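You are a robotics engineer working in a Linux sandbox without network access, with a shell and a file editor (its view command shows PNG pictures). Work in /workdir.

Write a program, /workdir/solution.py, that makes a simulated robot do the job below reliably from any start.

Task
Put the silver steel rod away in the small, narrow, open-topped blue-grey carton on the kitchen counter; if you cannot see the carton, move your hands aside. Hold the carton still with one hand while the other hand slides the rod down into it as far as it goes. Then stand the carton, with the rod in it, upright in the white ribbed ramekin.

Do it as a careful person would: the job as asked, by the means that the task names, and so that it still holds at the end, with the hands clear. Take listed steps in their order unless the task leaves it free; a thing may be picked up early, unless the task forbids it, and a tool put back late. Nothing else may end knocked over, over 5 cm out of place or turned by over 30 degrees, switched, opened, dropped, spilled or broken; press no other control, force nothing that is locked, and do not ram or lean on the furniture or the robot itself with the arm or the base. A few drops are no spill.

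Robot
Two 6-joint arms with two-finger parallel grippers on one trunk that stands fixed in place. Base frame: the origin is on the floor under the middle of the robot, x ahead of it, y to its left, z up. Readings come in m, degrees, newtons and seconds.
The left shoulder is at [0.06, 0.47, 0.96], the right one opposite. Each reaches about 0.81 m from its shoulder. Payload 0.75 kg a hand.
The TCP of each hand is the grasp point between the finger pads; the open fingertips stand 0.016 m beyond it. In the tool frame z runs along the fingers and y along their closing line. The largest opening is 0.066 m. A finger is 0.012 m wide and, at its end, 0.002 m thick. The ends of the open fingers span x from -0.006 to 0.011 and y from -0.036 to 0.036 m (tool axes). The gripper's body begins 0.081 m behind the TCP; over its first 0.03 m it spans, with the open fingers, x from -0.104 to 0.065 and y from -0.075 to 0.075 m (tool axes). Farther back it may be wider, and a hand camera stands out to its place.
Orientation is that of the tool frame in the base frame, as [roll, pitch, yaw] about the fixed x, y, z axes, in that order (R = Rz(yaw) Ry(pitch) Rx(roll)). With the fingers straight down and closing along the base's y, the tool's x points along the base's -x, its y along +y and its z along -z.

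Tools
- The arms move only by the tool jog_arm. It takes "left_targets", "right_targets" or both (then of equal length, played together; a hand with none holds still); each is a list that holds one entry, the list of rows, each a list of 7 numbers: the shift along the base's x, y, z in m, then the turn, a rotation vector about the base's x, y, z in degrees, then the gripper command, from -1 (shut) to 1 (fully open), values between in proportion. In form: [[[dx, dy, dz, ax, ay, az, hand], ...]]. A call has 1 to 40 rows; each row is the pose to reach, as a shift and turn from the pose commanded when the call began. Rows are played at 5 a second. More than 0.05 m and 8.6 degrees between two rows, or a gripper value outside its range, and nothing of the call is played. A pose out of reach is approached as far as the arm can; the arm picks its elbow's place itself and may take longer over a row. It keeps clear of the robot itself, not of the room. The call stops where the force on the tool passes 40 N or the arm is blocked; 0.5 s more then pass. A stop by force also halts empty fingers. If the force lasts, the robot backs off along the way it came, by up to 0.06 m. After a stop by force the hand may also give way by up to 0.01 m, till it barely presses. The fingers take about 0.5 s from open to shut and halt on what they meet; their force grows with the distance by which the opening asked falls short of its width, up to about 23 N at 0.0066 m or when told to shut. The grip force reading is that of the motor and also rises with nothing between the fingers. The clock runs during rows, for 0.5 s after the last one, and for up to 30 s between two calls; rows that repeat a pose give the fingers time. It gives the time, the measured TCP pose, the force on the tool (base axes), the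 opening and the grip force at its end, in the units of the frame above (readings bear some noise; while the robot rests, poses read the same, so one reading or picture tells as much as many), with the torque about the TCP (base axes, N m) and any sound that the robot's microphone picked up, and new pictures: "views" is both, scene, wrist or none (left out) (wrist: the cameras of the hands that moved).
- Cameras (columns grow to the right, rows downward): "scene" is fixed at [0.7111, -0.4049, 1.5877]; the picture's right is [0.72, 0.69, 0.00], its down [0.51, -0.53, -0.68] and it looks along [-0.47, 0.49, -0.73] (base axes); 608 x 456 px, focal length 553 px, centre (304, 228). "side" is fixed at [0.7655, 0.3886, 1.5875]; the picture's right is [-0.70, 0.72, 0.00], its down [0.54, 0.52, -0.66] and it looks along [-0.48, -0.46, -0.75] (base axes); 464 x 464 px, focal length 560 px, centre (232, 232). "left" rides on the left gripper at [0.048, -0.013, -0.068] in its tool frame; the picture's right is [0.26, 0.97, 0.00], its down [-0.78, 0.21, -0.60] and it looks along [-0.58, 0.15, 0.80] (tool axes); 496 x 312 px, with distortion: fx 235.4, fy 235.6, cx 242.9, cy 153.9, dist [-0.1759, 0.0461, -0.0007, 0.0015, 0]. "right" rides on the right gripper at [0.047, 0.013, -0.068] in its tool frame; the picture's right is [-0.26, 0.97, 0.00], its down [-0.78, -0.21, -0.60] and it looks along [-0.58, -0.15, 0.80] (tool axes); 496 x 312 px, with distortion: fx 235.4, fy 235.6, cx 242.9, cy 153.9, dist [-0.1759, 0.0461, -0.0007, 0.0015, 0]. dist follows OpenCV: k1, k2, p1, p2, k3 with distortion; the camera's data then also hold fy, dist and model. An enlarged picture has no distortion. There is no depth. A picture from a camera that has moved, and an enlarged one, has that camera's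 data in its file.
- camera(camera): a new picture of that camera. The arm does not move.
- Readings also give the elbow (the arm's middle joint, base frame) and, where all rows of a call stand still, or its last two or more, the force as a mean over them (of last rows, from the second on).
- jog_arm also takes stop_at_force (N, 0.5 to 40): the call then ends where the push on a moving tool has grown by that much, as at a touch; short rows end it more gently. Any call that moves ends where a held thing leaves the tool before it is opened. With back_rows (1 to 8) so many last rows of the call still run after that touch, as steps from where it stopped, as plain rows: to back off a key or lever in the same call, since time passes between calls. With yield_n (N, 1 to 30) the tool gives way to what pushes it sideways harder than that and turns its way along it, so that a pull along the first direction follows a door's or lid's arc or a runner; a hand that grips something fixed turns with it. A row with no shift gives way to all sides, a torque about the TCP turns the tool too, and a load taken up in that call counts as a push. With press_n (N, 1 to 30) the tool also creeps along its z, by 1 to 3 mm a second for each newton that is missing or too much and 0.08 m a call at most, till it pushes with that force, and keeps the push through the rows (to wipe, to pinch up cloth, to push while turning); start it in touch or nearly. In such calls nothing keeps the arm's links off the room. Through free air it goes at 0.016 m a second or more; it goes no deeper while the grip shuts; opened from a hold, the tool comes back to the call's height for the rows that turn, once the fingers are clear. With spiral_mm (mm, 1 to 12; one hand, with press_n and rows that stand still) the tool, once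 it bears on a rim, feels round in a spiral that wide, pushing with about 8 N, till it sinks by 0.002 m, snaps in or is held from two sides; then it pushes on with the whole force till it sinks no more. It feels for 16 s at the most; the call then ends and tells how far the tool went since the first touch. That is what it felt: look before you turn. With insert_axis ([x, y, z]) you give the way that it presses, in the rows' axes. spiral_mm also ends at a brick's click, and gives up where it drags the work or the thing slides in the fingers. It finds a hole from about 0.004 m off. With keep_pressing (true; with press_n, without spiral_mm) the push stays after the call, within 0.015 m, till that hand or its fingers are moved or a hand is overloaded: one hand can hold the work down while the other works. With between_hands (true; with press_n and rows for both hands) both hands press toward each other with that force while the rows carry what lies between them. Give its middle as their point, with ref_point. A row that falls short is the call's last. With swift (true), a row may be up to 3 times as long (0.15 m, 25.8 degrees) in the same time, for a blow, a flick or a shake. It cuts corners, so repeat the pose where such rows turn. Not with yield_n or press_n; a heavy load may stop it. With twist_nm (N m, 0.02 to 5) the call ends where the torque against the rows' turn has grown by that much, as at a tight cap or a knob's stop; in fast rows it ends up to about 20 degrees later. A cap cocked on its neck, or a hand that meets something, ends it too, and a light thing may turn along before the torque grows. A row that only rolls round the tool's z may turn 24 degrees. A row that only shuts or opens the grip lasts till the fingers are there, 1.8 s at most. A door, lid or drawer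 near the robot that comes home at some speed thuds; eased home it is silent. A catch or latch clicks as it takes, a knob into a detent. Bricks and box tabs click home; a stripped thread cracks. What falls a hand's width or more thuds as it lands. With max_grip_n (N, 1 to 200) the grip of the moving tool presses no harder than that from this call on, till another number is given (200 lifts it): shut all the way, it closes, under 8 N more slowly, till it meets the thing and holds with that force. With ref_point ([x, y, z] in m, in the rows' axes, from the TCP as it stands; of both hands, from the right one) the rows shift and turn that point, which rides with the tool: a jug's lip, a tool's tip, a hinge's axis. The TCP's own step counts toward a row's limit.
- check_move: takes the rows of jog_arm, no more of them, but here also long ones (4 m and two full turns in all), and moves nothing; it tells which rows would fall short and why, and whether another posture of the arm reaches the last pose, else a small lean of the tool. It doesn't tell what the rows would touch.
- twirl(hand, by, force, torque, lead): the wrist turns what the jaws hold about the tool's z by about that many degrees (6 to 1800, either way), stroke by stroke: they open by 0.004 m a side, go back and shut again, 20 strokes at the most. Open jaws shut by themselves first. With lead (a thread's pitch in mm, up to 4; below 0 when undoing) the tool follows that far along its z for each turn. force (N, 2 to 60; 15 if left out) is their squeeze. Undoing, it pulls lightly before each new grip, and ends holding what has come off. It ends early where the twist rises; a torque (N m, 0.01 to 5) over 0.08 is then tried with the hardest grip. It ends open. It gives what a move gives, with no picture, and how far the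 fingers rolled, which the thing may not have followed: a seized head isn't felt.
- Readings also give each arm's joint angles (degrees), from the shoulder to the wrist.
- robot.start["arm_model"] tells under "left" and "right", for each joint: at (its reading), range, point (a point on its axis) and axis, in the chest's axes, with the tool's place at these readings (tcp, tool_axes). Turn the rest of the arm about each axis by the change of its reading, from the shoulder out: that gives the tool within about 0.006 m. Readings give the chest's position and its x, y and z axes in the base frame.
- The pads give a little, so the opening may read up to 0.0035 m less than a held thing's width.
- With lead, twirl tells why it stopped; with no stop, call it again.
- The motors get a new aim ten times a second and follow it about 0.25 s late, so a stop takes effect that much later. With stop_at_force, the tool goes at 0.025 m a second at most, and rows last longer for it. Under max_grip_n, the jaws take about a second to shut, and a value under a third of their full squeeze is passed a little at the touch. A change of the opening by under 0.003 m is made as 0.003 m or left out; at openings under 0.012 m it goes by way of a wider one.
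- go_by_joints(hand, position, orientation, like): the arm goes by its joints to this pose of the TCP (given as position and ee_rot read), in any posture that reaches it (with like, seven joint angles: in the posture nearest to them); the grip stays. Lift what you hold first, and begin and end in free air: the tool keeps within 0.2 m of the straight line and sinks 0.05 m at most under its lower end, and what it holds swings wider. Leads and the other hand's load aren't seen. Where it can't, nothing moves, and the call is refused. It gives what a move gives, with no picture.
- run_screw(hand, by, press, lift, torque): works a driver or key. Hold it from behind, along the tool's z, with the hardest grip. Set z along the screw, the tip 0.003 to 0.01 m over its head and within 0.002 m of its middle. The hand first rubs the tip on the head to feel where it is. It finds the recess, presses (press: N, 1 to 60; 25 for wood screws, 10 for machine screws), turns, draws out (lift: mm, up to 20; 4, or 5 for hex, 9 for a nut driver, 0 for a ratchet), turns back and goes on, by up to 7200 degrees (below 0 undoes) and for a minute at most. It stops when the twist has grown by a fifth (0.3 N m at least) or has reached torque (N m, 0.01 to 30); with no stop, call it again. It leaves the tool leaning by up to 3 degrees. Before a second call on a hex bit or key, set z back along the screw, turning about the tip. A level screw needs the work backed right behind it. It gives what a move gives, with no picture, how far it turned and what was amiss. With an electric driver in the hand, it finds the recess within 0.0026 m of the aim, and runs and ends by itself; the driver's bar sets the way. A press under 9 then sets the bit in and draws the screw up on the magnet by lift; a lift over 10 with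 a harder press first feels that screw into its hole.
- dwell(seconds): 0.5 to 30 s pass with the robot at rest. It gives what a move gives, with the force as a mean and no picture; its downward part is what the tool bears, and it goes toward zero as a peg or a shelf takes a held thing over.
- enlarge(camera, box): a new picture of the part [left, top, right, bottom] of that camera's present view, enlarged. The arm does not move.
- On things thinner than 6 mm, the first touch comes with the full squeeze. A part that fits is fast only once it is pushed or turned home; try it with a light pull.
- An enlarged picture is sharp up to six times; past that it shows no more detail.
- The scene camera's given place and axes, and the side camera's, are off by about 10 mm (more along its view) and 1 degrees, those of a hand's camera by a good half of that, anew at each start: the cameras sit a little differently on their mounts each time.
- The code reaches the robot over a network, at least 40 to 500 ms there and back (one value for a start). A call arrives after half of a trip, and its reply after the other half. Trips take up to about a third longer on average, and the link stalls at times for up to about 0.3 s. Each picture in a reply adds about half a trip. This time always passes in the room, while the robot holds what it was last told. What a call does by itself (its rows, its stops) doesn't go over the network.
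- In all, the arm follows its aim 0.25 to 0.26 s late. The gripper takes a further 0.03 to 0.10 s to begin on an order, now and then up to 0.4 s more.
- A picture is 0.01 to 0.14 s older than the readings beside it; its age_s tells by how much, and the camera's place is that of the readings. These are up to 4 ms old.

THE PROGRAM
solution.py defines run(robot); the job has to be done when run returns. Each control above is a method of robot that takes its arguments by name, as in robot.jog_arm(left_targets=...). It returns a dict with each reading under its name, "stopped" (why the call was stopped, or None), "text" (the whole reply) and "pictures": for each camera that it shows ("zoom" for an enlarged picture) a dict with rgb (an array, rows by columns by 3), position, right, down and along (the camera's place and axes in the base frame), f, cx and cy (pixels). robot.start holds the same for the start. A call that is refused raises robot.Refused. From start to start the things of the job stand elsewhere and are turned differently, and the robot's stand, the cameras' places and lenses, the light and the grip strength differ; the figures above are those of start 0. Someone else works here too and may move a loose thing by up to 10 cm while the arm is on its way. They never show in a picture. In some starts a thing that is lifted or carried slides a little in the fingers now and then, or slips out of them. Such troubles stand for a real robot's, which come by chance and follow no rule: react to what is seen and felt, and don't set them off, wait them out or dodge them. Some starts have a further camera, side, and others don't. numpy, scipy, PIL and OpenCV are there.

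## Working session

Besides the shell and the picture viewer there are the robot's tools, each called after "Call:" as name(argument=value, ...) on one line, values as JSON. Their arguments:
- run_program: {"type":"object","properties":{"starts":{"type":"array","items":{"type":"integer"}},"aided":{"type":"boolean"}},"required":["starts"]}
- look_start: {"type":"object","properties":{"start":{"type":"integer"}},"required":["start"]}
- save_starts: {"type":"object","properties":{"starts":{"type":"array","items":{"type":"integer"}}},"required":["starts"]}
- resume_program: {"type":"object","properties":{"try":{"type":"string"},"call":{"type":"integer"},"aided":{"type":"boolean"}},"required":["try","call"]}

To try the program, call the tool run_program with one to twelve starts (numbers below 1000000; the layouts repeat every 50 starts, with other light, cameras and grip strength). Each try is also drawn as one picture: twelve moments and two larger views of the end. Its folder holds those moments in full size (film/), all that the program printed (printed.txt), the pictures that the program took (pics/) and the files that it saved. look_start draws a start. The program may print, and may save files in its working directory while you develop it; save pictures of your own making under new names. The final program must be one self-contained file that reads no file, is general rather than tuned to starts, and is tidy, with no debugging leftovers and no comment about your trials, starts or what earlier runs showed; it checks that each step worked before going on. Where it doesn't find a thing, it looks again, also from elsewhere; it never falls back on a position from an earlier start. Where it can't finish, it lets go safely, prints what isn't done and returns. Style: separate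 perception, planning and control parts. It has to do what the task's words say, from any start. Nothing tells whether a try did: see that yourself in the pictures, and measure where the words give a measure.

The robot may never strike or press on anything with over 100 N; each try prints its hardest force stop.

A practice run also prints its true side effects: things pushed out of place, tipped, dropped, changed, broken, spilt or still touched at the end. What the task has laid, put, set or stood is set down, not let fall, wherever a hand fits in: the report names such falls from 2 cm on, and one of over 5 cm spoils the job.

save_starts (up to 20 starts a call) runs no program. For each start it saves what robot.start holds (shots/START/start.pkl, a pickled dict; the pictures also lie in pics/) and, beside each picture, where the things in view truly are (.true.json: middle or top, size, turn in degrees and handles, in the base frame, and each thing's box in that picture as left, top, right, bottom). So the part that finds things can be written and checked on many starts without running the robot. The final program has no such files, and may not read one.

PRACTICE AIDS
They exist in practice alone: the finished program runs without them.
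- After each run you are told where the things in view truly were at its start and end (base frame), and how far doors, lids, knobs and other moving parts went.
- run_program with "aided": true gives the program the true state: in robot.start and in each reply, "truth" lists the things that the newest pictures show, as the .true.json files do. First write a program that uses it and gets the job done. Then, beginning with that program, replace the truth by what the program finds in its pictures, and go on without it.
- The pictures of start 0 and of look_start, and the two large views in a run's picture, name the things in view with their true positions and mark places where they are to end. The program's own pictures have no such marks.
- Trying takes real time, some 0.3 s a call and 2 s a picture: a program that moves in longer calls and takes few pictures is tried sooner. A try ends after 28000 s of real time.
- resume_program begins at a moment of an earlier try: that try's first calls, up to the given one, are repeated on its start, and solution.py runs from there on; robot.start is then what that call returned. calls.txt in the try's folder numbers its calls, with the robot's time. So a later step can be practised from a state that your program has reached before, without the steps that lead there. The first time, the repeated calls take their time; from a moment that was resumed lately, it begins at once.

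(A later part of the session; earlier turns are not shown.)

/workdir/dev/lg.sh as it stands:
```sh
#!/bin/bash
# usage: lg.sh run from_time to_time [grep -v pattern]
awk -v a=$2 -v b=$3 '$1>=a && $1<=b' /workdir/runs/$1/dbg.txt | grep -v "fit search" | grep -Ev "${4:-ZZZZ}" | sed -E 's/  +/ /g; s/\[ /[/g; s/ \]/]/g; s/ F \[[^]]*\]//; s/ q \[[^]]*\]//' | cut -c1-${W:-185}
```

Call:
run_program(starts=[14,15,19,20,21,22,23,25], aided=true)

```text
start 14: the program ran to its end; ended at 463 s after 232 calls; force stops 0; side effects: none; picture: runs/016_start14/film.png
truly, at the start (base frame, m): eyelet setter middle [0.44, 0.25, 0.895], turned -90.0 degrees; open eyelet setter carton middle [0.682, 0.15, 0.925], turned 126.0 degrees; eyelet setters carton top [0.682, 0.15, 0.894], turned 126.0 degrees; ramekin middle [0.463, -0.193, 0.913], turned 175.0 degrees
truly, at the end (base frame, m): eyelet setter middle [0.467, -0.188, 0.962], turned -126.0 degrees; open eyelet setter carton middle [0.464, -0.194, 0.933], turned 85.0 degrees; eyelet setters carton top [0.464, -0.194, 0.902], turned 85.0 degrees; ramekin middle [0.463, -0.193, 0.913], turned 175.0 degrees
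252 s: Trouble: the left arm was stopped: stopped in row 8 (left hand): the held thing left the tool; the commanded pose is now the measured one.
461 s: The rod is in the carton, and the carton stands in the ramekin.

start 15: the program ran to its end; ended at 284 s after 141 calls; force stops 0; side effects: none; picture: runs/016_start15/film.png
truly, at the start (base frame, m): eyelet setter middle [0.34, 0.2, 0.895], turned -90.0 degrees; open eyelet setter carton middle [0.41, -0.013, 0.925], turned -140.0 degrees; eyelet setters carton top [0.41, -0.013, 0.894], turned -140.0 degrees; ramekin middle [0.477, -0.251, 0.913], turned -63.0 degrees
truly, at the end (base frame, m): eyelet setter middle [0.471, -0.246, 0.962], turned 161.0 degrees; open eyelet setter carton middle [0.475, -0.251, 0.933], turned 133.0 degrees; eyelet setters carton top [0.475, -0.251, 0.902], turned 133.0 degrees; ramekin middle [0.477, -0.251, 0.913], turned -63.0 degrees; tea towel middle [0.518, -0.75, 0.893], its own corners [[0.404, -0.917, 0.891], [0.409, -0.915, 0.893], [0.408, -0.909, 0.894], [0.408, -0.904, 0.896]], 27% lying open
283 s: The rod is in the carton, and the carton stands in the ramekin.

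start 19: the program ran to its end; ended at 338 s after 146 calls; force stops 0; side effects: none; picture: runs/016_start19/film.png
truly, at the start (base frame, m): eyelet setter middle [0.39, 0.2, 0.895], turned -90.0 degrees; open eyelet setter carton middle [0.407, 0.074, 0.925], turned 21.0 degrees; eyelet setters carton top [0.407, 0.074, 0.894], turned 21.0 degrees; ramekin middle [0.584, -0.224, 0.913], turned 31.0 degrees
truly, at the end (base frame, m): eyelet setter middle [0.589, -0.226, 0.962], turned 131.0 degrees; open eyelet setter carton middle [0.582, -0.226, 0.933], turned -1.0 degrees; eyelet setters carton top [0.582, -0.226, 0.902], turned -1.0 degrees; ramekin middle [0.584, -0.224, 0.913], turned 31.0 degrees; tea towel middle [0.568, -0.75, 0.893], its own corners [[0.454, -0.917, 0.891], [0.459, -0.915, 0.893], [0.458, -0.909, 0.894], [0.458, -0.904, 0.896]], 27% lying open
truly, parts that move: left beige cupboard door turns from 0 (shut) to 100 (open) degrees: 0 at the start, 0 to 0 on the way, 0 at the end
335 s: The rod is in the carton, and the carton stands in the ramekin.

start 20: the program ran to its end; ended at 349 s after 190 calls; force stops 0; side effects: none; picture: runs/016_start20/film.png
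truly, at the start (base frame, m): eyelet setter middle [0.39, 0.2, 0.895], turned -90.0 degrees; open eyelet setter carton middle [0.469, -0.035, 0.925], turned 27.0 degrees; eyelet setters carton top [0.469, -0.035, 0.894], turned 27.0 degrees; ramekin middle [0.512, -0.124, 0.913], turned 77.0 degrees
truly, at the end (base frame, m): eyelet setter middle [0.505, -0.127, 0.962], turned 136.0 degrees; open eyelet setter carton middle [0.511, -0.124, 0.933], turned 12.0 degrees; eyelet setters carton top [0.511, -0.124, 0.902], turned 12.0 degrees; ramekin middle [0.512, -0.124, 0.913], turned 78.0 degrees; tea towel middle [0.568, -0.75, 0.893], its own corners [[0.454, -0.917, 0.891], [0.459, -0.915, 0.893], [0.458, -0.908, 0.894], [0.458, -0.904, 0.896]], 27% lying open
truly, parts that move: left beige cupboard door turns from 0 (shut) to 100 (open) degrees: 0 at the start, 0 to 0 on the way, 0 at the end
162 s: Trouble: the left arm was stopped: stopped in row 5 (left hand): the held thing left the tool; the commanded pose is now the measured one.
349 s: The rod is in the carton, and the carton stands in the ramekin.

start 21: the program ran to its end; ended at 336 s after 183 calls; force stops 0; side effects: none; picture: runs/016_start21/film.png
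truly, at the start (base frame, m): eyelet setter middle [0.39, 0.2, 0.895], turned -90.0 degrees; open eyelet setter carton middle [0.413, 0.145, 0.925], turned -147.0 degrees; eyelet setters carton top [0.413, 0.145, 0.894], turned -147.0 degrees; ramekin middle [0.527, -0.262, 0.913], turned -11.0 degrees
truly, at the end (base frame, m): eyelet setter middle [0.522, -0.266, 0.961], turned 139.0 degrees; open eyelet setter carton middle [0.527, -0.262, 0.933], turned -131.0 degrees; eyelet setters carton top [0.527, -0.262, 0.902], turned -131.0 degrees; ramekin middle [0.527, -0.262, 0.913], turned -11.0 degrees
truly, parts that move: left beige cupboard door turns from 0 (shut) to 100 (open) degrees: 0 at the start, 0 to 0 on the way, 0 at the end
336 s: The rod is in the carton, and the carton stands in the ramekin.

start 22: the program ran to its end; ended at 606 s after 290 calls; force stops 0; side effects: none; picture: runs/016_start22/film.png
truly, at the start (base frame, m): eyelet setter middle [0.34, 0.25, 0.895], turned -90.0 degrees; open eyelet setter carton middle [0.493, 0.166, 0.925], turned -175.0 degrees; eyelet setters carton top [0.493, 0.166, 0.894], turned -175.0 degrees; ramekin middle [0.414, -0.148, 0.913], turned -72.0 degrees
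truly, at the end (base frame, m): eyelet setter middle [0.415, -0.143, 0.962], turned 113.0 degrees; open eyelet setter carton middle [0.412, -0.149, 0.933], turned 74.0 degrees; eyelet setters carton top [0.412, -0.149, 0.902], turned 74.0 degrees; ramekin middle [0.414, -0.148, 0.913], turned -72.0 degrees; tea towel middle [0.518, -0.7, 0.893], its own corners [[0.404, -0.867, 0.891], [0.409, -0.865, 0.893], [0.408, -0.858, 0.894], [0.408, -0.854, 0.896]], 27% lying open
243 s: Trouble: the rod is not where it was seen before.
316 s: Trouble: the rod is not where it was seen before.
388 s: Trouble: the rod is not where it was seen before.
604 s: The rod is in the carton, and the carton stands in the ramekin.

start 23: the program ran to its end; ended at 398 s after 191 calls; force stops 0; side effects: none; picture: runs/016_start23/film.png
truly, at the start (base frame, m): eyelet setter middle [0.39, 0.15, 0.895], turned -90.0 degrees; open eyelet setter carton middle [0.532, 0.009, 0.925], turned 11.0 degrees; eyelet setters carton top [0.532, 0.009, 0.894], turned 11.0 degrees; ramekin middle [0.494, -0.162, 0.913], turned -5.0 degrees
truly, at the end (base frame, m): eyelet setter middle [0.49, -0.17, 0.961], turned 167.0 degrees; open eyelet setter carton middle [0.492, -0.165, 0.933], turned 72.0 degrees; eyelet setters carton top [0.492, -0.165, 0.902], turned 72.0 degrees; ramekin middle [0.494, -0.162, 0.913], turned -5.0 degrees
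396 s: The rod is in the carton, and the carton stands in the ramekin.

start 25: the program ran to its end; ended at 345 s after 184 calls; force stops 0; side effects: none; picture: runs/016_start25/film.png
truly, at the start (base frame, m): eyelet setter middle [0.34, 0.15, 0.895], turned -90.0 degrees; open eyelet setter carton middle [0.461, 0.164, 0.925], turned 176.0 degrees; eyelet setters carton top [0.461, 0.164, 0.894], turned 176.0 degrees; ramekin middle [0.533, -0.148, 0.913], turned 124.0 degrees
truly, at the end (base frame, m): eyelet setter middle [0.53, -0.156, 0.962], turned 144.0 degrees; open eyelet setter carton middle [0.532, -0.149, 0.933], turned 58.0 degrees; eyelet setters carton top [0.532, -0.149, 0.902], turned 58.0 degrees; ramekin middle [0.533, -0.148, 0.913], turned 124.0 degrees; tea towel middle [0.518, -0.8, 0.893], its own corners [[0.404, -0.967, 0.891], [0.409, -0.965, 0.893], [0.408, -0.959, 0.894], [0.408, -0.954, 0.896]], 27% lying open
344 s: The rod is in the carton, and the carton stands in the ramekin.
```

```bash
cd /workdir; W=220 dev/lg.sh 016_start22 150 480 | grep -E "fit .* rod|PRINT|> (pack|take|move)" | head -70
```

```text
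 197.2 fit examine rod [37] q 0.53 seen 1.00 m 0.40 mid [0.3423 0.2526 0.8955] z [-1. -0.003 0.] yaw -180 d [0.1 -0. 0.] [-0. 0. 0.1] TRUE [2. 3. 0.] -90.0 90
 197.2 > pack #81 right carton p25 w22 c0.0 left rod p-0 w11 c0.0
 197.2 > take #81 right carton p25 w22 c0.0
 232.2 > take #98 left rod p-0 w11 c0.0
 237.2 fit shift_of rod [44, 45] q 0.55 seen 1.70 m 0.47 mid [0.3423 0.2528 0.8955] z [-1. -0.005 0.] yaw -180 d [-0.1 0.2 0.] [-0. 0. 0.1] TRUE [2. 3. 0.] -90.0 90
 237.2 fit shift_of rod [44, 45] q 0.44 seen 1.69 m 0.38 mid [0.3409 0.2545 0.8955] z [1. 0.006 -0.] yaw -180 d [-1.3 1.7 0.] [-0. -0. 0.1] TRUE [1. 5. 0.] -90.0 90
 243.1 fit shift_of rod [46, 47] q 0.11 seen 1.56 m 0.10 mid [0.3318 0.2637 0.8955] z [-0.993 0.121 0.] yaw 173 d [-10.5 10.9 0.] [-0. 0. -7.2] TRUE [-45. 104. -1.] -61.0 90
 243.1 PRINT Trouble: the rod is not where it was seen before.
 271.5 fit examine rod [51] q 0.16 seen 1.00 m 0.12 mid [0.3281 0.2599 0.8955] z [0.998 -0.07 -0.] yaw 176 d [-14.2 7.1 0.] [0. -0. -4.3] TRUE [-49. 100. -1.] -61.0 90
 271.5 fit examine rod [52] q 0.42 seen 1.00 m 0.32 mid [0.3783 0.164 0.8955] z [0.866 0.499 -0.] yaw -150 d [-1.2 0.5 0.] [0. 0. 0.2] TRUE [1. 4. -1.] -61.0 90
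 271.5 fit examine rod [53] q 0.14 seen 0.84 m 0.10 mid [0.43 -0.0802 0.8955] z [-0.455 -0.89 -0.] yaw 63 d [6. 8.3 0.] [0. -0. -4.7] TRUE [53. -240. -1.] -61.0 90
 271.5 fit examine rod [54] q 0.16 seen 0.90 m 0.12 mid [0.3111 -0.3443 0.8955] z [-0.51 0.86 0.] yaw 121 d [-2.3 0.5 0.] [0. -0. -4.9] TRUE [-66. -504. -1.] -61.0 90
 271.5 fit examine rod [55] q 0.15 seen 1.00 m 0.11 mid [0.3176 0.101 0.8955] z [0.937 -0.349 -0.] yaw 160 d [-15.4 9.2 0.] [-0. -0. 9.1] TRUE [-59. -59. -1.] -61.0 90
 271.5 > pack #123 right carton p25 w22 c0.0 left rod p-0 w11 c0.0
 271.5 > take #123 right carton p25 w22 c0.0
 307.8 > take #138 left rod p-0 w11 c0.0
 315.6 fit shift_of rod [62, 63] q 0.42 seen 1.05 m 0.33 mid [0.3794 0.1643 0.8955] z [0.873 0.487 -0.] yaw -151 d [1.1 0.4 0.] [-0. -0. -0.8] TRUE [2. 4. -1.] -61.0 90
 315.6 fit shift_of rod [62, 63] q 0.53 seen 1.06 m 0.42 mid [0.3796 0.1628 0.8955] z [-0.872 -0.49 0.] yaw -151 d [0.2 -1.5 0.] [-0. -0. 0.2] TRUE [3. 3. -1.] -61.0 90
 315.6 PRINT Trouble: the rod is not where it was seen before.
 342.7 fit examine rod [67] q 0.42 seen 1.00 m 0.32 mid [0.3799 0.1626 0.8955] z [-0.876 -0.482 0.] yaw -151 d [0.2 -0.2 0.] [-0. -0. -0.5] TRUE [3. 3. -1.] -61.0 90
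 342.7 fit examine rod [68] q 0.43 seen 1.00 m 0.33 mid [0.3784 0.164 0.8955] z [0.867 0.499 -0.] yaw -150 d [-2.2 -0.3 0.] [0. -0. -0.9] TRUE [1. 4. -1.] -61.0 90
 342.7 fit examine rod [69] q 0.15 seen 0.93 m 0.11 mid [0.3047 -0.3465 0.8955] z [0.632 -0.775 -0.] yaw 129 d [-8.5 -1.7 0.] [-0. 0. 3.5] TRUE [-72. -507. -1.] -61.0 90
 342.7 fit examine rod [70] q 0.14 seen 0.87 m 0.10 mid [0.43 -0.0804 0.8955] z [-0.454 -0.891 0.] yaw -117 d [2.8 4.7 0.] [0. 0. -4.1] TRUE [53. -240. -1.] -61.0 90
 342.7 fit examine rod [71] q 0.14 seen 1.00 m 0.11 mid [0.3035 0.0318 0.8955] z [0.25 -0.968 -0.] yaw 104 d [0.4 3.7 0.] [0. -0. -1.1] TRUE [-73. -128. -1.] -61.0 90
 342.7 > pack #157 right carton p25 w22 c0.0 left rod p-0 w11 c0.0
 342.7 > take #157 right carton p25 w22 c0.0
 380.5 > take #173 left rod p-0 w11 c0.0
 388.4 fit shift_of rod [78, 79] q 0.43 seen 1.08 m 0.34 mid [0.379 0.1642 0.8955] z [0.872 0.49 -0.] yaw -151 d [0.6 0.1 0.] [0. -0. -0.6] TRUE [2. 4. -1.] -61.0 90
 388.4 fit shift_of rod [78, 79] q 0.52 seen 1.08 m 0.41 mid [0.3796 0.1629 0.8955] z [-0.872 -0.489 0.] yaw -151 d [0.6 -1.3 0.] [0. -0. -0.1] TRUE [3. 3. -1.] -61.0 90
 388.4 PRINT Trouble: the rod is not where it was seen before.
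 415.0 fit examine rod [83] q 0.42 seen 1.00 m 0.33 mid [0.3797 0.1624 0.8955] z [-0.878 -0.478 0.] yaw -151 d [0.2 -0.5 0.] [0. -0. -0.7] TRUE [3. 2. -1.] -61.0 90
 415.0 fit examine rod [84] q 0.42 seen 1.00 m 0.32 mid [0.3795 0.1625 0.8955] z [-0.878 -0.479 0.] yaw -151 d [-0. -1.2 0.] [-0. -0. -1.3] TRUE [3. 2. -1.] -61.0 90
 415.0 fit examine rod [85] q 0.15 seen 0.92 m 0.11 mid [0.3048 -0.3466 0.8955] z [0.632 -0.775 -0.] yaw 129 d [-8.6 -1.9 0.] [-0. -0. 3.7] TRUE [-72. -507. -1.] -61.0 90
 415.0 fit examine rod [86] q 0.14 seen 1.00 m 0.11 mid [0.3036 0.0318 0.8955] z [0.249 -0.968 -0.] yaw 104 d [0.6 3.3 0.] [0. -0. -1.1] TRUE [-73. -128. -1.] -61.0 90
 415.0 fit examine rod [87] q 0.15 seen 0.87 m 0.11 mid [0.4298 -0.0798 0.8955] z [-0.408 -0.913 0.] yaw -114 d [3.1 6.2 0.] [-0. 0. -0.5] TRUE [53. -240. -1.] -61.0 90
 415.0 > pack #192 right carton p25 w22 c0.0 left rod p-0 w11 c0.0
 415.0 > take #192 right carton p25 w22 c0.0
 453.2 > take #208 left rod p-0 w11 c0.0
 458.6 fit shift_of rod [94, 95] q 0.56 seen 1.09 m 0.44 mid [0.3789 0.1623 0.8955] z [-0.876 -0.483 0.] yaw -151 d [-0.8 -0.1 0.] [0. 0. 0.3] TRUE [2. 2. -1.] -61.0 90
 458.6 fit shift_of rod [94, 95] q 0.51 seen 1.10 m 0.40 mid [0.3782 0.1634 0.8955] z [0.871 0.491 -0.] yaw -151 d [-0.7 1. 0.] [-0. -0. 0.5] TRUE [1. 3. -1.] -61.0 90
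 464.3 fit shift_of rod [96, 97] q 0.52 seen 1.07 m 0.41 mid [0.3782 0.1615 0.8955] z [-0.87 -0.493 0.] yaw -150 d [-0.7 -0.8 0.] [-0. 0. 0.6] TRUE [1. 1. -1.] -61.0 90
 464.3 fit shift_of rod [96, 97] q 0.49 seen 1.08 m 0.38 mid [0.3779 0.1625 0.8955] z [0.86 0.511 -0.] yaw -149 d [-0.3 1. 0.] [-0. 0. 1.2] TRUE [1. 3. -1.] -61.0 90
 471.9 fit take rod [98, 99] q 0.40 seen 0.73 m 0.28 mid [0.3793 0.1626 0.8955] z [-0.869 -0.494 0.] yaw -60 d [1.4 0.7 0.] [0. 0. -0.] TRUE [2. 3. -0.] -60.0 90
 475.2 fit slip_in rod [100, 101] q 0.41 seen 1.06 m 0.32 mid [0.3794 0.163 0.9234] z [-0.867 -0.498 0.016] yaw -141 d [-1.4 0.2 0.1] [0.1 1. -0.] TRUE [2. 3. 0.] -60.0 90
 475.2 fit slip_in rod [100, 101] q 0.42 seen 1.05 m 0.33 mid [0.379 0.1633 0.9228] z [-0.869 -0.495 0.028] yaw -151 d [-1.2 0.7 0.6] [-0. 1.7 0.2] TRUE [2. 3. -0.] -60.0 90
```

```bash
cd /workdir && W=220 dev/lg.sh 016_start20 130 260 | grep -Ev "  #| #[0-9]+ (left|right) at" | head -60; W=220 dev/lg.sh 016_start14 225 330 | grep -Ev "  #| #[0-9]+ (left|right) at" | head -40
```

```text
 132.6 fit shift_of carton [26, 27] q 0.62 seen 1.99 m 0.54 mid [0.4671 -0.0362 0.925] z [0. 0. 1.] yaw 28 d [0. 0.1 0.] [0. 0. -0.2] TRUE [-2. -1. -0.] 27.0 0
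 140.6 > close #57 right 
 142.6 < close None 0.0208
 142.6 fit take carton [28, 29] q 0.51 seen 1.62 m 0.43 mid [0.4667 -0.0359 0.925] z [0.001 -0.003 1.] yaw 28 d [-0.2 0.1 0.] [-0. -0. -0.7] TRUE [-2. -2. 0.] 29.0 0
 143.8 > take #61 left rod p-0 w11 c0.0
 148.8 fit shift_of rod [30, 31] q 0.62 seen 0.66 m 0.43 mid [0.3896 0.1995 0.8955] z [-1. 0.008 0.] yaw 180 d [0.7 0.3 0.] [0. -0. -0.4] TRUE [-0. -0. 0.] -90.0 90
 148.8 fit shift_of rod [30, 31] q 0.47 seen 0.67 m 0.33 mid [0.39 0.1997 0.8955] z [0.998 -0.065 -0.] yaw 176 d [0.4 0.2 0.] [-0. -0. -3.3] TRUE [0. -0. 0.] -90.0 90
 153.4 fit shift_of rod [32, 33] q 0.61 seen 0.61 m 0.41 mid [0.389 0.1995 0.8955] z [-1. 0.009 0.] yaw 179 d [-0.6 0. 0.] [0. 0. -0.1] TRUE [-1. -0. 0.] -90.0 90
 153.4 fit shift_of rod [32, 33] q 0.49 seen 0.62 m 0.33 mid [0.3906 0.1983 0.8955] z [0.999 -0.048 -0.] yaw 177 d [1.6 -1.2 0.] [-0. 0. -2.3] TRUE [1. -2. 0.] -90.0 90
 157.9 > close #71 left 
 159.3 < close None 0.0097
 159.3 fit take rod [34, 35] q 0.53 seen 0.39 m 0.30 mid [0.3886 0.1976 0.8955] z [-1. 0.003 0.] yaw -90 d [-0.4 -0.8 0.] [-0. -0. 0.3] TRUE [-1. -1. -0.] -90.0 90
 159.3 > insert #74 
 161.5 STOPPED time_s: 161.5 | left_position: [0.4207, 0.2001, 0.939] | left_ee_rot: [-178.8, -0.3, 179.9] | left_ft_force: [-3.8, 2.6, -1.3] | left_ft_torque: [-0.17, -0.15, 0.03] | left_gripper_width: 0.0 | left_grippe
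 161.5 PRINT Trouble: the left arm was stopped: stopped in row 5 (left hand): the held thing left the tool; the commanded pose is now the measured one.
 161.5 > withdraw #75 
 161.5 > let_go #75 left
 172.7 > put_back #80 right
 172.7 > let_go #80 right
 189.4 > find #86 ramekin carton rod
 189.4 fit examine ramekin [37] q 0.43 seen 1.00 m 0.33 mid [0.5105 -0.1249 0.913] z [0. 0. 1.] yaw 0 d [-0. -0.1 0.] [0. 0. 0.] TRUE [-1. -1. -0.] 77.0 0
 189.4 fit examine carton [38] q 0.52 seen 1.00 m 0.40 mid [0.4672 -0.0347 0.925] z [0. 0. 1.] yaw 30 d [-0.1 1. 0.] [0. 0. 2.3] TRUE [-2. -2. 0.] 29.0 0
 189.4 fit examine rod [39] q 0.58 seen 1.00 m 0.45 mid [0.3894 0.1996 0.8955] z [-1. 0.005 0.] yaw 180 d [1.7 0.9 0.] [0. 0. 0.1] TRUE [-1. -1. -1.] -90.0 90
 189.4 rss 287 front 0.3 clutter [[0.48, -0.48], [0.48, -0.45], [0.48, -0.42], [0.51, -0.48], [0.51, -0.45], [0.51, -0.42], [0.51, -0.39], [0.54, -0.48], [0.54, -0.45], [0.54, -0.42], [0.57, -0.48], [0.57, -0.45], [0.6, 
 189.4 > pack #90 right carton p20 w22 c0.4 left rod p-0 w11 c0.0
 189.4 > take #90 right carton p20 w22 c0.4
 202.0 fit shift_of carton [40, 41] q 0.55 seen 1.65 m 0.47 mid [0.4672 -0.0347 0.925] z [0. 0. 1.] yaw 30 d [0. -0. 0.] [0. 0. 0.1] TRUE [-2. -2. 0.] 29.0 0
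 207.1 fit shift_of carton [42, 43] q 0.61 seen 1.91 m 0.53 mid [0.4671 -0.0347 0.925] z [0. 0. 1.] yaw 30 d [-0.1 -0.1 0.] [0. 0. -0.1] TRUE [-2. -2. 0.] 29.0 0
 211.6 > close #101 right 
 214.3 < close None 0.0208
 214.3 fit take carton [44, 45] q 0.55 seen 1.72 m 0.46 mid [0.4667 -0.0333 0.925] z [-0. 0. 1.] yaw 30 d [-0.1 0.9 0.] [-0. -0. 0.6] TRUE [-1. -1. 0.] 29.0 0
 215.5 > take #105 left rod p-0 w11 c0.0
 220.5 fit shift_of rod [46, 47] q 0.62 seen 0.66 m 0.43 mid [0.39 0.2003 0.8955] z [-1. 0.014 0.] yaw 179 d [0.7 0.6 0.] [0. 0. -0.5] TRUE [0. -1. -1.] -90.0 90
 220.5 fit shift_of rod [46, 47] q 0.50 seen 0.67 m 0.35 mid [0.3906 0.2005 0.8955] z [0.997 -0.072 -0.] yaw 176 d [0.6 0.2 0.] [0. 0. -3.4] TRUE [1. -1. -1.] -90.0 90
 225.0 fit shift_of rod [48, 49] q 0.63 seen 0.61 m 0.42 mid [0.3891 0.1993 0.8955] z [-1. -0.007 0.] yaw -180 d [-0.9 -0.9 0.] [-0. -0. 1.2] TRUE [-1. -2. -1.] -90.0 90
 225.0 fit shift_of rod [48, 49] q 0.49 seen 0.62 m 0.33 mid [0.3915 0.1993 0.8955] z [0.998 -0.062 -0.] yaw 176 d [2.4 0. 0.] [0. 0. -4.] TRUE [2. -2. -1.] -90.0 90
 231.2 > close #116 left 
 232.8 < close None 0.01
 232.8 fit take rod [50, 51] q 0.56 seen 0.38 m 0.31 mid [0.3883 0.1988 0.8955] z [-1. -0.011 0.] yaw -89 d [-0.8 -1.1 0.] [0. -0. 0.1] TRUE [-2. -1. -0.] -90.0 90
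 232.8 > insert #119 
 235.1 fit slip_in rod [52, 53] q 0.57 seen 0.38 m 0.32 mid [0.3889 0.1991 0.9232] z [-1. -0.009 0.003] yaw 143 d [-0.6 -0. -0.1] [0.1 0.1 0.] TRUE [-1. -2. 0.] -90.0 90
 235.1 fit slip_in rod [52, 53] q 0.66 seen 0.39 m 0.37 mid [0.3878 0.2009 0.9149] z [-0.968 0.042 -0.249] yaw -2 d [2.5 1.7 0.1] [-0.1 2.7 3.] TRUE [-2. -0. -8.] -90.0 90
 258.1 fit slip_in carton [54, 55] q 0.54 seen 1.59 m 0.45 mid [0.4661 -0.0322 0.9255] z [0.016 -0.001 1.] yaw 30 d [-0.6 -0.5 0.] [0.5 1.4 0.5] TRUE [-2. -1. 0.] 30.0 1
 258.1 fit slip_in rod [56, 57, 58] q 0.40 seen 0.97 m 0.30 mid [0.4767 0.0064 1.0392] z [-0.008 0.008 -1.] yaw -105 d [2.9 0.2 -0.2] [-0.1 -0. -0.3] TRUE [-1. 1. -3.] 154.0 176
 258.1 fit slip_in rod [56, 57, 58] q 0.39 seen 1.30 m 0.32 mid [0.476 -0.0001 1.0417] z [-0.032 -0.117 -0.993] yaw -105 d [1. 1.2 2.2] [-0.1 1.3 0.1] TRUE [-2. -5. -0.] 154.0 176
 258.1 > line_up #133 
 227.8 fit shift_of rod [44, 45] q 0.58 seen 1.33 m 0.48 mid [0.4374 0.2551 0.8955] z [-1. -0.008 0.] yaw -180 d [0. 0.2 0.] [-0. 0. -0.3] TRUE [-3. 5. 0.] -90.0 90
 227.8 fit shift_of rod [44, 45] q 0.50 seen 1.33 m 0.41 mid [0.437 0.2551 0.8955] z [0.999 -0.041 -0.] yaw 178 d [-0.4 -0. 0.] [-0. 0. -2.8] TRUE [-3. 5. 0.] -90.0 90
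 233.3 fit shift_of rod [46, 47] q 0.58 seen 1.10 m 0.45 mid [0.4373 0.2554 0.8955] z [-1. -0.003 0.] yaw -180 d [-0.1 0.2 0.] [0. 0. -0.2] TRUE [-3. 5. 0.] -90.0 90
 233.3 fit shift_of rod [46, 47] q 0.48 seen 1.12 m 0.38 mid [0.4368 0.2555 0.8955] z [0.999 -0.048 -0.] yaw 177 d [-0.4 0.1 0.] [0. 0. -3.] TRUE [-3. 5. 0.] -90.0 90
 238.9 > close #108 left 
 240.4 < close None 0.01
 240.4 fit take rod [48, 49] q 0.39 seen 1.01 m 0.30 mid [0.4376 0.255 0.8955] z [-1. -0.013 -0.] yaw -89 d [0.3 -0. 0.] [-0. -0. 0.7] TRUE [-2. 5. -1.] -90.0 90
 240.4 > insert #111 
 243.4 fit slip_in rod [50, 51] q 0.42 seen 1.01 m 0.32 mid [0.4372 0.2553 0.9234] z [-1. -0.013 0.013] yaw 157 d [-0. -0.2 0.2] [-0.3 0.6 0.] TRUE [-3. 4. -1.] -90.0 90
 243.4 fit slip_in rod [50, 51] q 0.42 seen 1.00 m 0.32 mid [0.4365 0.2551 0.9221] z [-1. -0.01 0.016] yaw -159 d [1.3 -0.4 -2.6] [0.3 9.3 0.2] TRUE [-3. 4. -2.] -90.0 90
 252.5 STOPPED time_s: 252.5 | left_position: [0.3436, 0.2098, 1.0755] | left_ee_rot: [-177.6, 1.0, -176.2] | left_ft_force: [-3.7, 3.8, -4.2] | left_ft_torque: [-0.2, -0.21, 0.0] | left_gripper_width: 0.0 | left_gripper
 252.5 SOUND heard: thud
 252.5 PRINT Trouble: the left arm was stopped: stopped in row 8 (left hand): the held thing left the tool; the commanded pose is now the measured one.
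 252.5 > withdraw #116 
 252.5 > let_go #116 left
 258.8 > put_back #119 right
 258.8 > let_go #119 right
 277.3 > find #125 ramekin carton rod
 277.3 fit examine ramekin [53] q 0.44 seen 1.00 m 0.33 mid [0.464 -0.1885 0.913] z [0. 0. 1.] yaw 0 d [-0.1 -0.1 0.] [0. 0. 0.] TRUE [1. 4. -0.] 175.0 0
 277.3 fit examine carton [54] q 0.59 seen 1.00 m 0.45 mid [0.5022 0.0414 0.925] z [0. 0. 1.] yaw 80 d [-0.2 -0.1 0.] [0. 0. 0.2] TRUE [-1. 4. 0.] 81.0 0
 277.3 fit rod_in_carton rod [55] q 0.14 seen 1.00 m 0.11 mid [0.5027 0.0509 0.9532] z [-0.032 -0.001 -0.999] yaw -100 d [2.4 2.8 -0.7] [-1.6 1.2 -0.] TRUE [80. -113. 57.] -127.0 90
 277.3 fit examine rod [56] q 0.10 seen 1.00 m 0.08 mid [0.3067 0.2279 0.8955] z [-0.997 -0.075 0.] yaw -176 d [-5.7 11.6 0.] [0. -0. 3.5] TRUE [-116. 64. -1.] -127.0 90
 277.3 fit examine rod [57] q 0.48 seen 1.00 m 0.37 mid [0.4216 0.1682 0.8955] z [-0.811 0.586 0.] yaw 144 d [-0.6 1.1 0.] [0. -0. 0.9] TRUE [-1. 4. -1.] -127.0 90
 277.3 fit examine rod [58] q 0.18 seen 1.00 m 0.14 mid [0.7743 -0.3142 0.8955] z [-0.042 -0.999 -0.] yaw 88 d [4.3 -5.7 0.] [0. -0. -3.2] TRUE [351. -478. -1.] -127.0 90
 277.3 fit examine rod [59] q 0.22 seen 1.00 m 0.17 mid [0.7376 -0.3383 0.8955] z [0.013 1. 0.] yaw 89 d [-1.5 -9.9 0.] [-0. -0. 1.1] TRUE [315. -502. -1.] -127.0 90
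 277.3 fit examine rod [60] q 0.21 seen 1.00 m 0.16 mid [0.7712 -0.3857 0.8955] z [-0.019 1. 0.] yaw 91 d [-1.3 -0.6 0.] [0. -0. -5.7] TRUE [348. -550. -1.] -127.0 90
 277.3 rss 286 front 0.35 clutter [[0.51, -0.45], [0.51, -0.42], [0.54, -0.45], [0.54, -0.42], [0.57, -0.45], [0.6, -0.45], [0.63, -0.51], [0.63, -0.48], [0.75, -0.36], [0.78, -0.39], [0.78, -0.36]]
 277.3 > pack #134 right carton p25 w22 c0.0 left rod p-0 w11 c0.0
 277.3 > take #134 right carton p25 w22 c0.0
 298.4 fit shift_of carton [61, 62] q 0.58 seen 1.59 m 0.49 mid [0.5023 0.0416 0.925] z [0. 0. 1.] yaw 80 d [0.1 0.2 0.] [0. 0. 0.2] TRUE [-1. 5. 0.] 81.0 0
 304.1 fit shift_of carton [63, 64] q 0.57 seen 1.91 m 0.49 mid [0.5025 0.0418 0.925] z [0. 0. 1.] yaw 80 d [0.2 0.2 0.] [0. 0. -0.1] TRUE [-0. 5. 0.] 81.0 0
 309.5 > close #145 right 
 311.6 < close None 0.0208
 311.6 fit take carton [65, 66] q 0.49 seen 1.54 m 0.41 mid [0.5026 0.0414 0.925] z [-0.001 0. 1.] yaw 80 d [-0.1 -0.3 0.] [0. 0. -0.3] TRUE [-0. 4. 0.] 81.0 1
 313.4 > take #149 left rod p-0 w11 c0.0
 319.0 fit shift_of rod [67, 68] q 0.53 seen 1.69 m 0.45 mid [0.4211 0.1687 0.8955] z [-0.811 0.585 0.] yaw 144 d [-0.5 0.5 0.] [-0. -0. 0.] TRUE [-2. 5. -1.] -127.0 90
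 319.0 fit shift_of rod [67, 68] q 0.42 seen 1.69 m 0.35 mid [0.4212 0.1686 0.8955] z [0.783 -0.622 -0.] yaw 142 d [0.2 -0.2 0.] [0. -0. -2.7] TRUE [-2. 5. -1.] -127.0 90
 324.4 fit shift_of rod [69, 70] q 0.49 seen 1.44 m 0.41 mid [0.4208 0.1687 0.8955] z [-0.81 0.587 0.] yaw 144 d [-0.3 -0. 0.] [-0. -0. -0.1] TRUE [-2. 5. -1.] -127.0 90
 324.4 fit shift_of rod [69, 70] q 0.36 seen 1.47 m 0.30 mid [0.422 0.1698 0.8955] z [0.812 -0.583 -0.] yaw 144 d [1.2 1.1 0.] [0. 0. 0.3] TRUE [-1. 6. -1.] -127.0 90
 330.0 > close #159 left 
```

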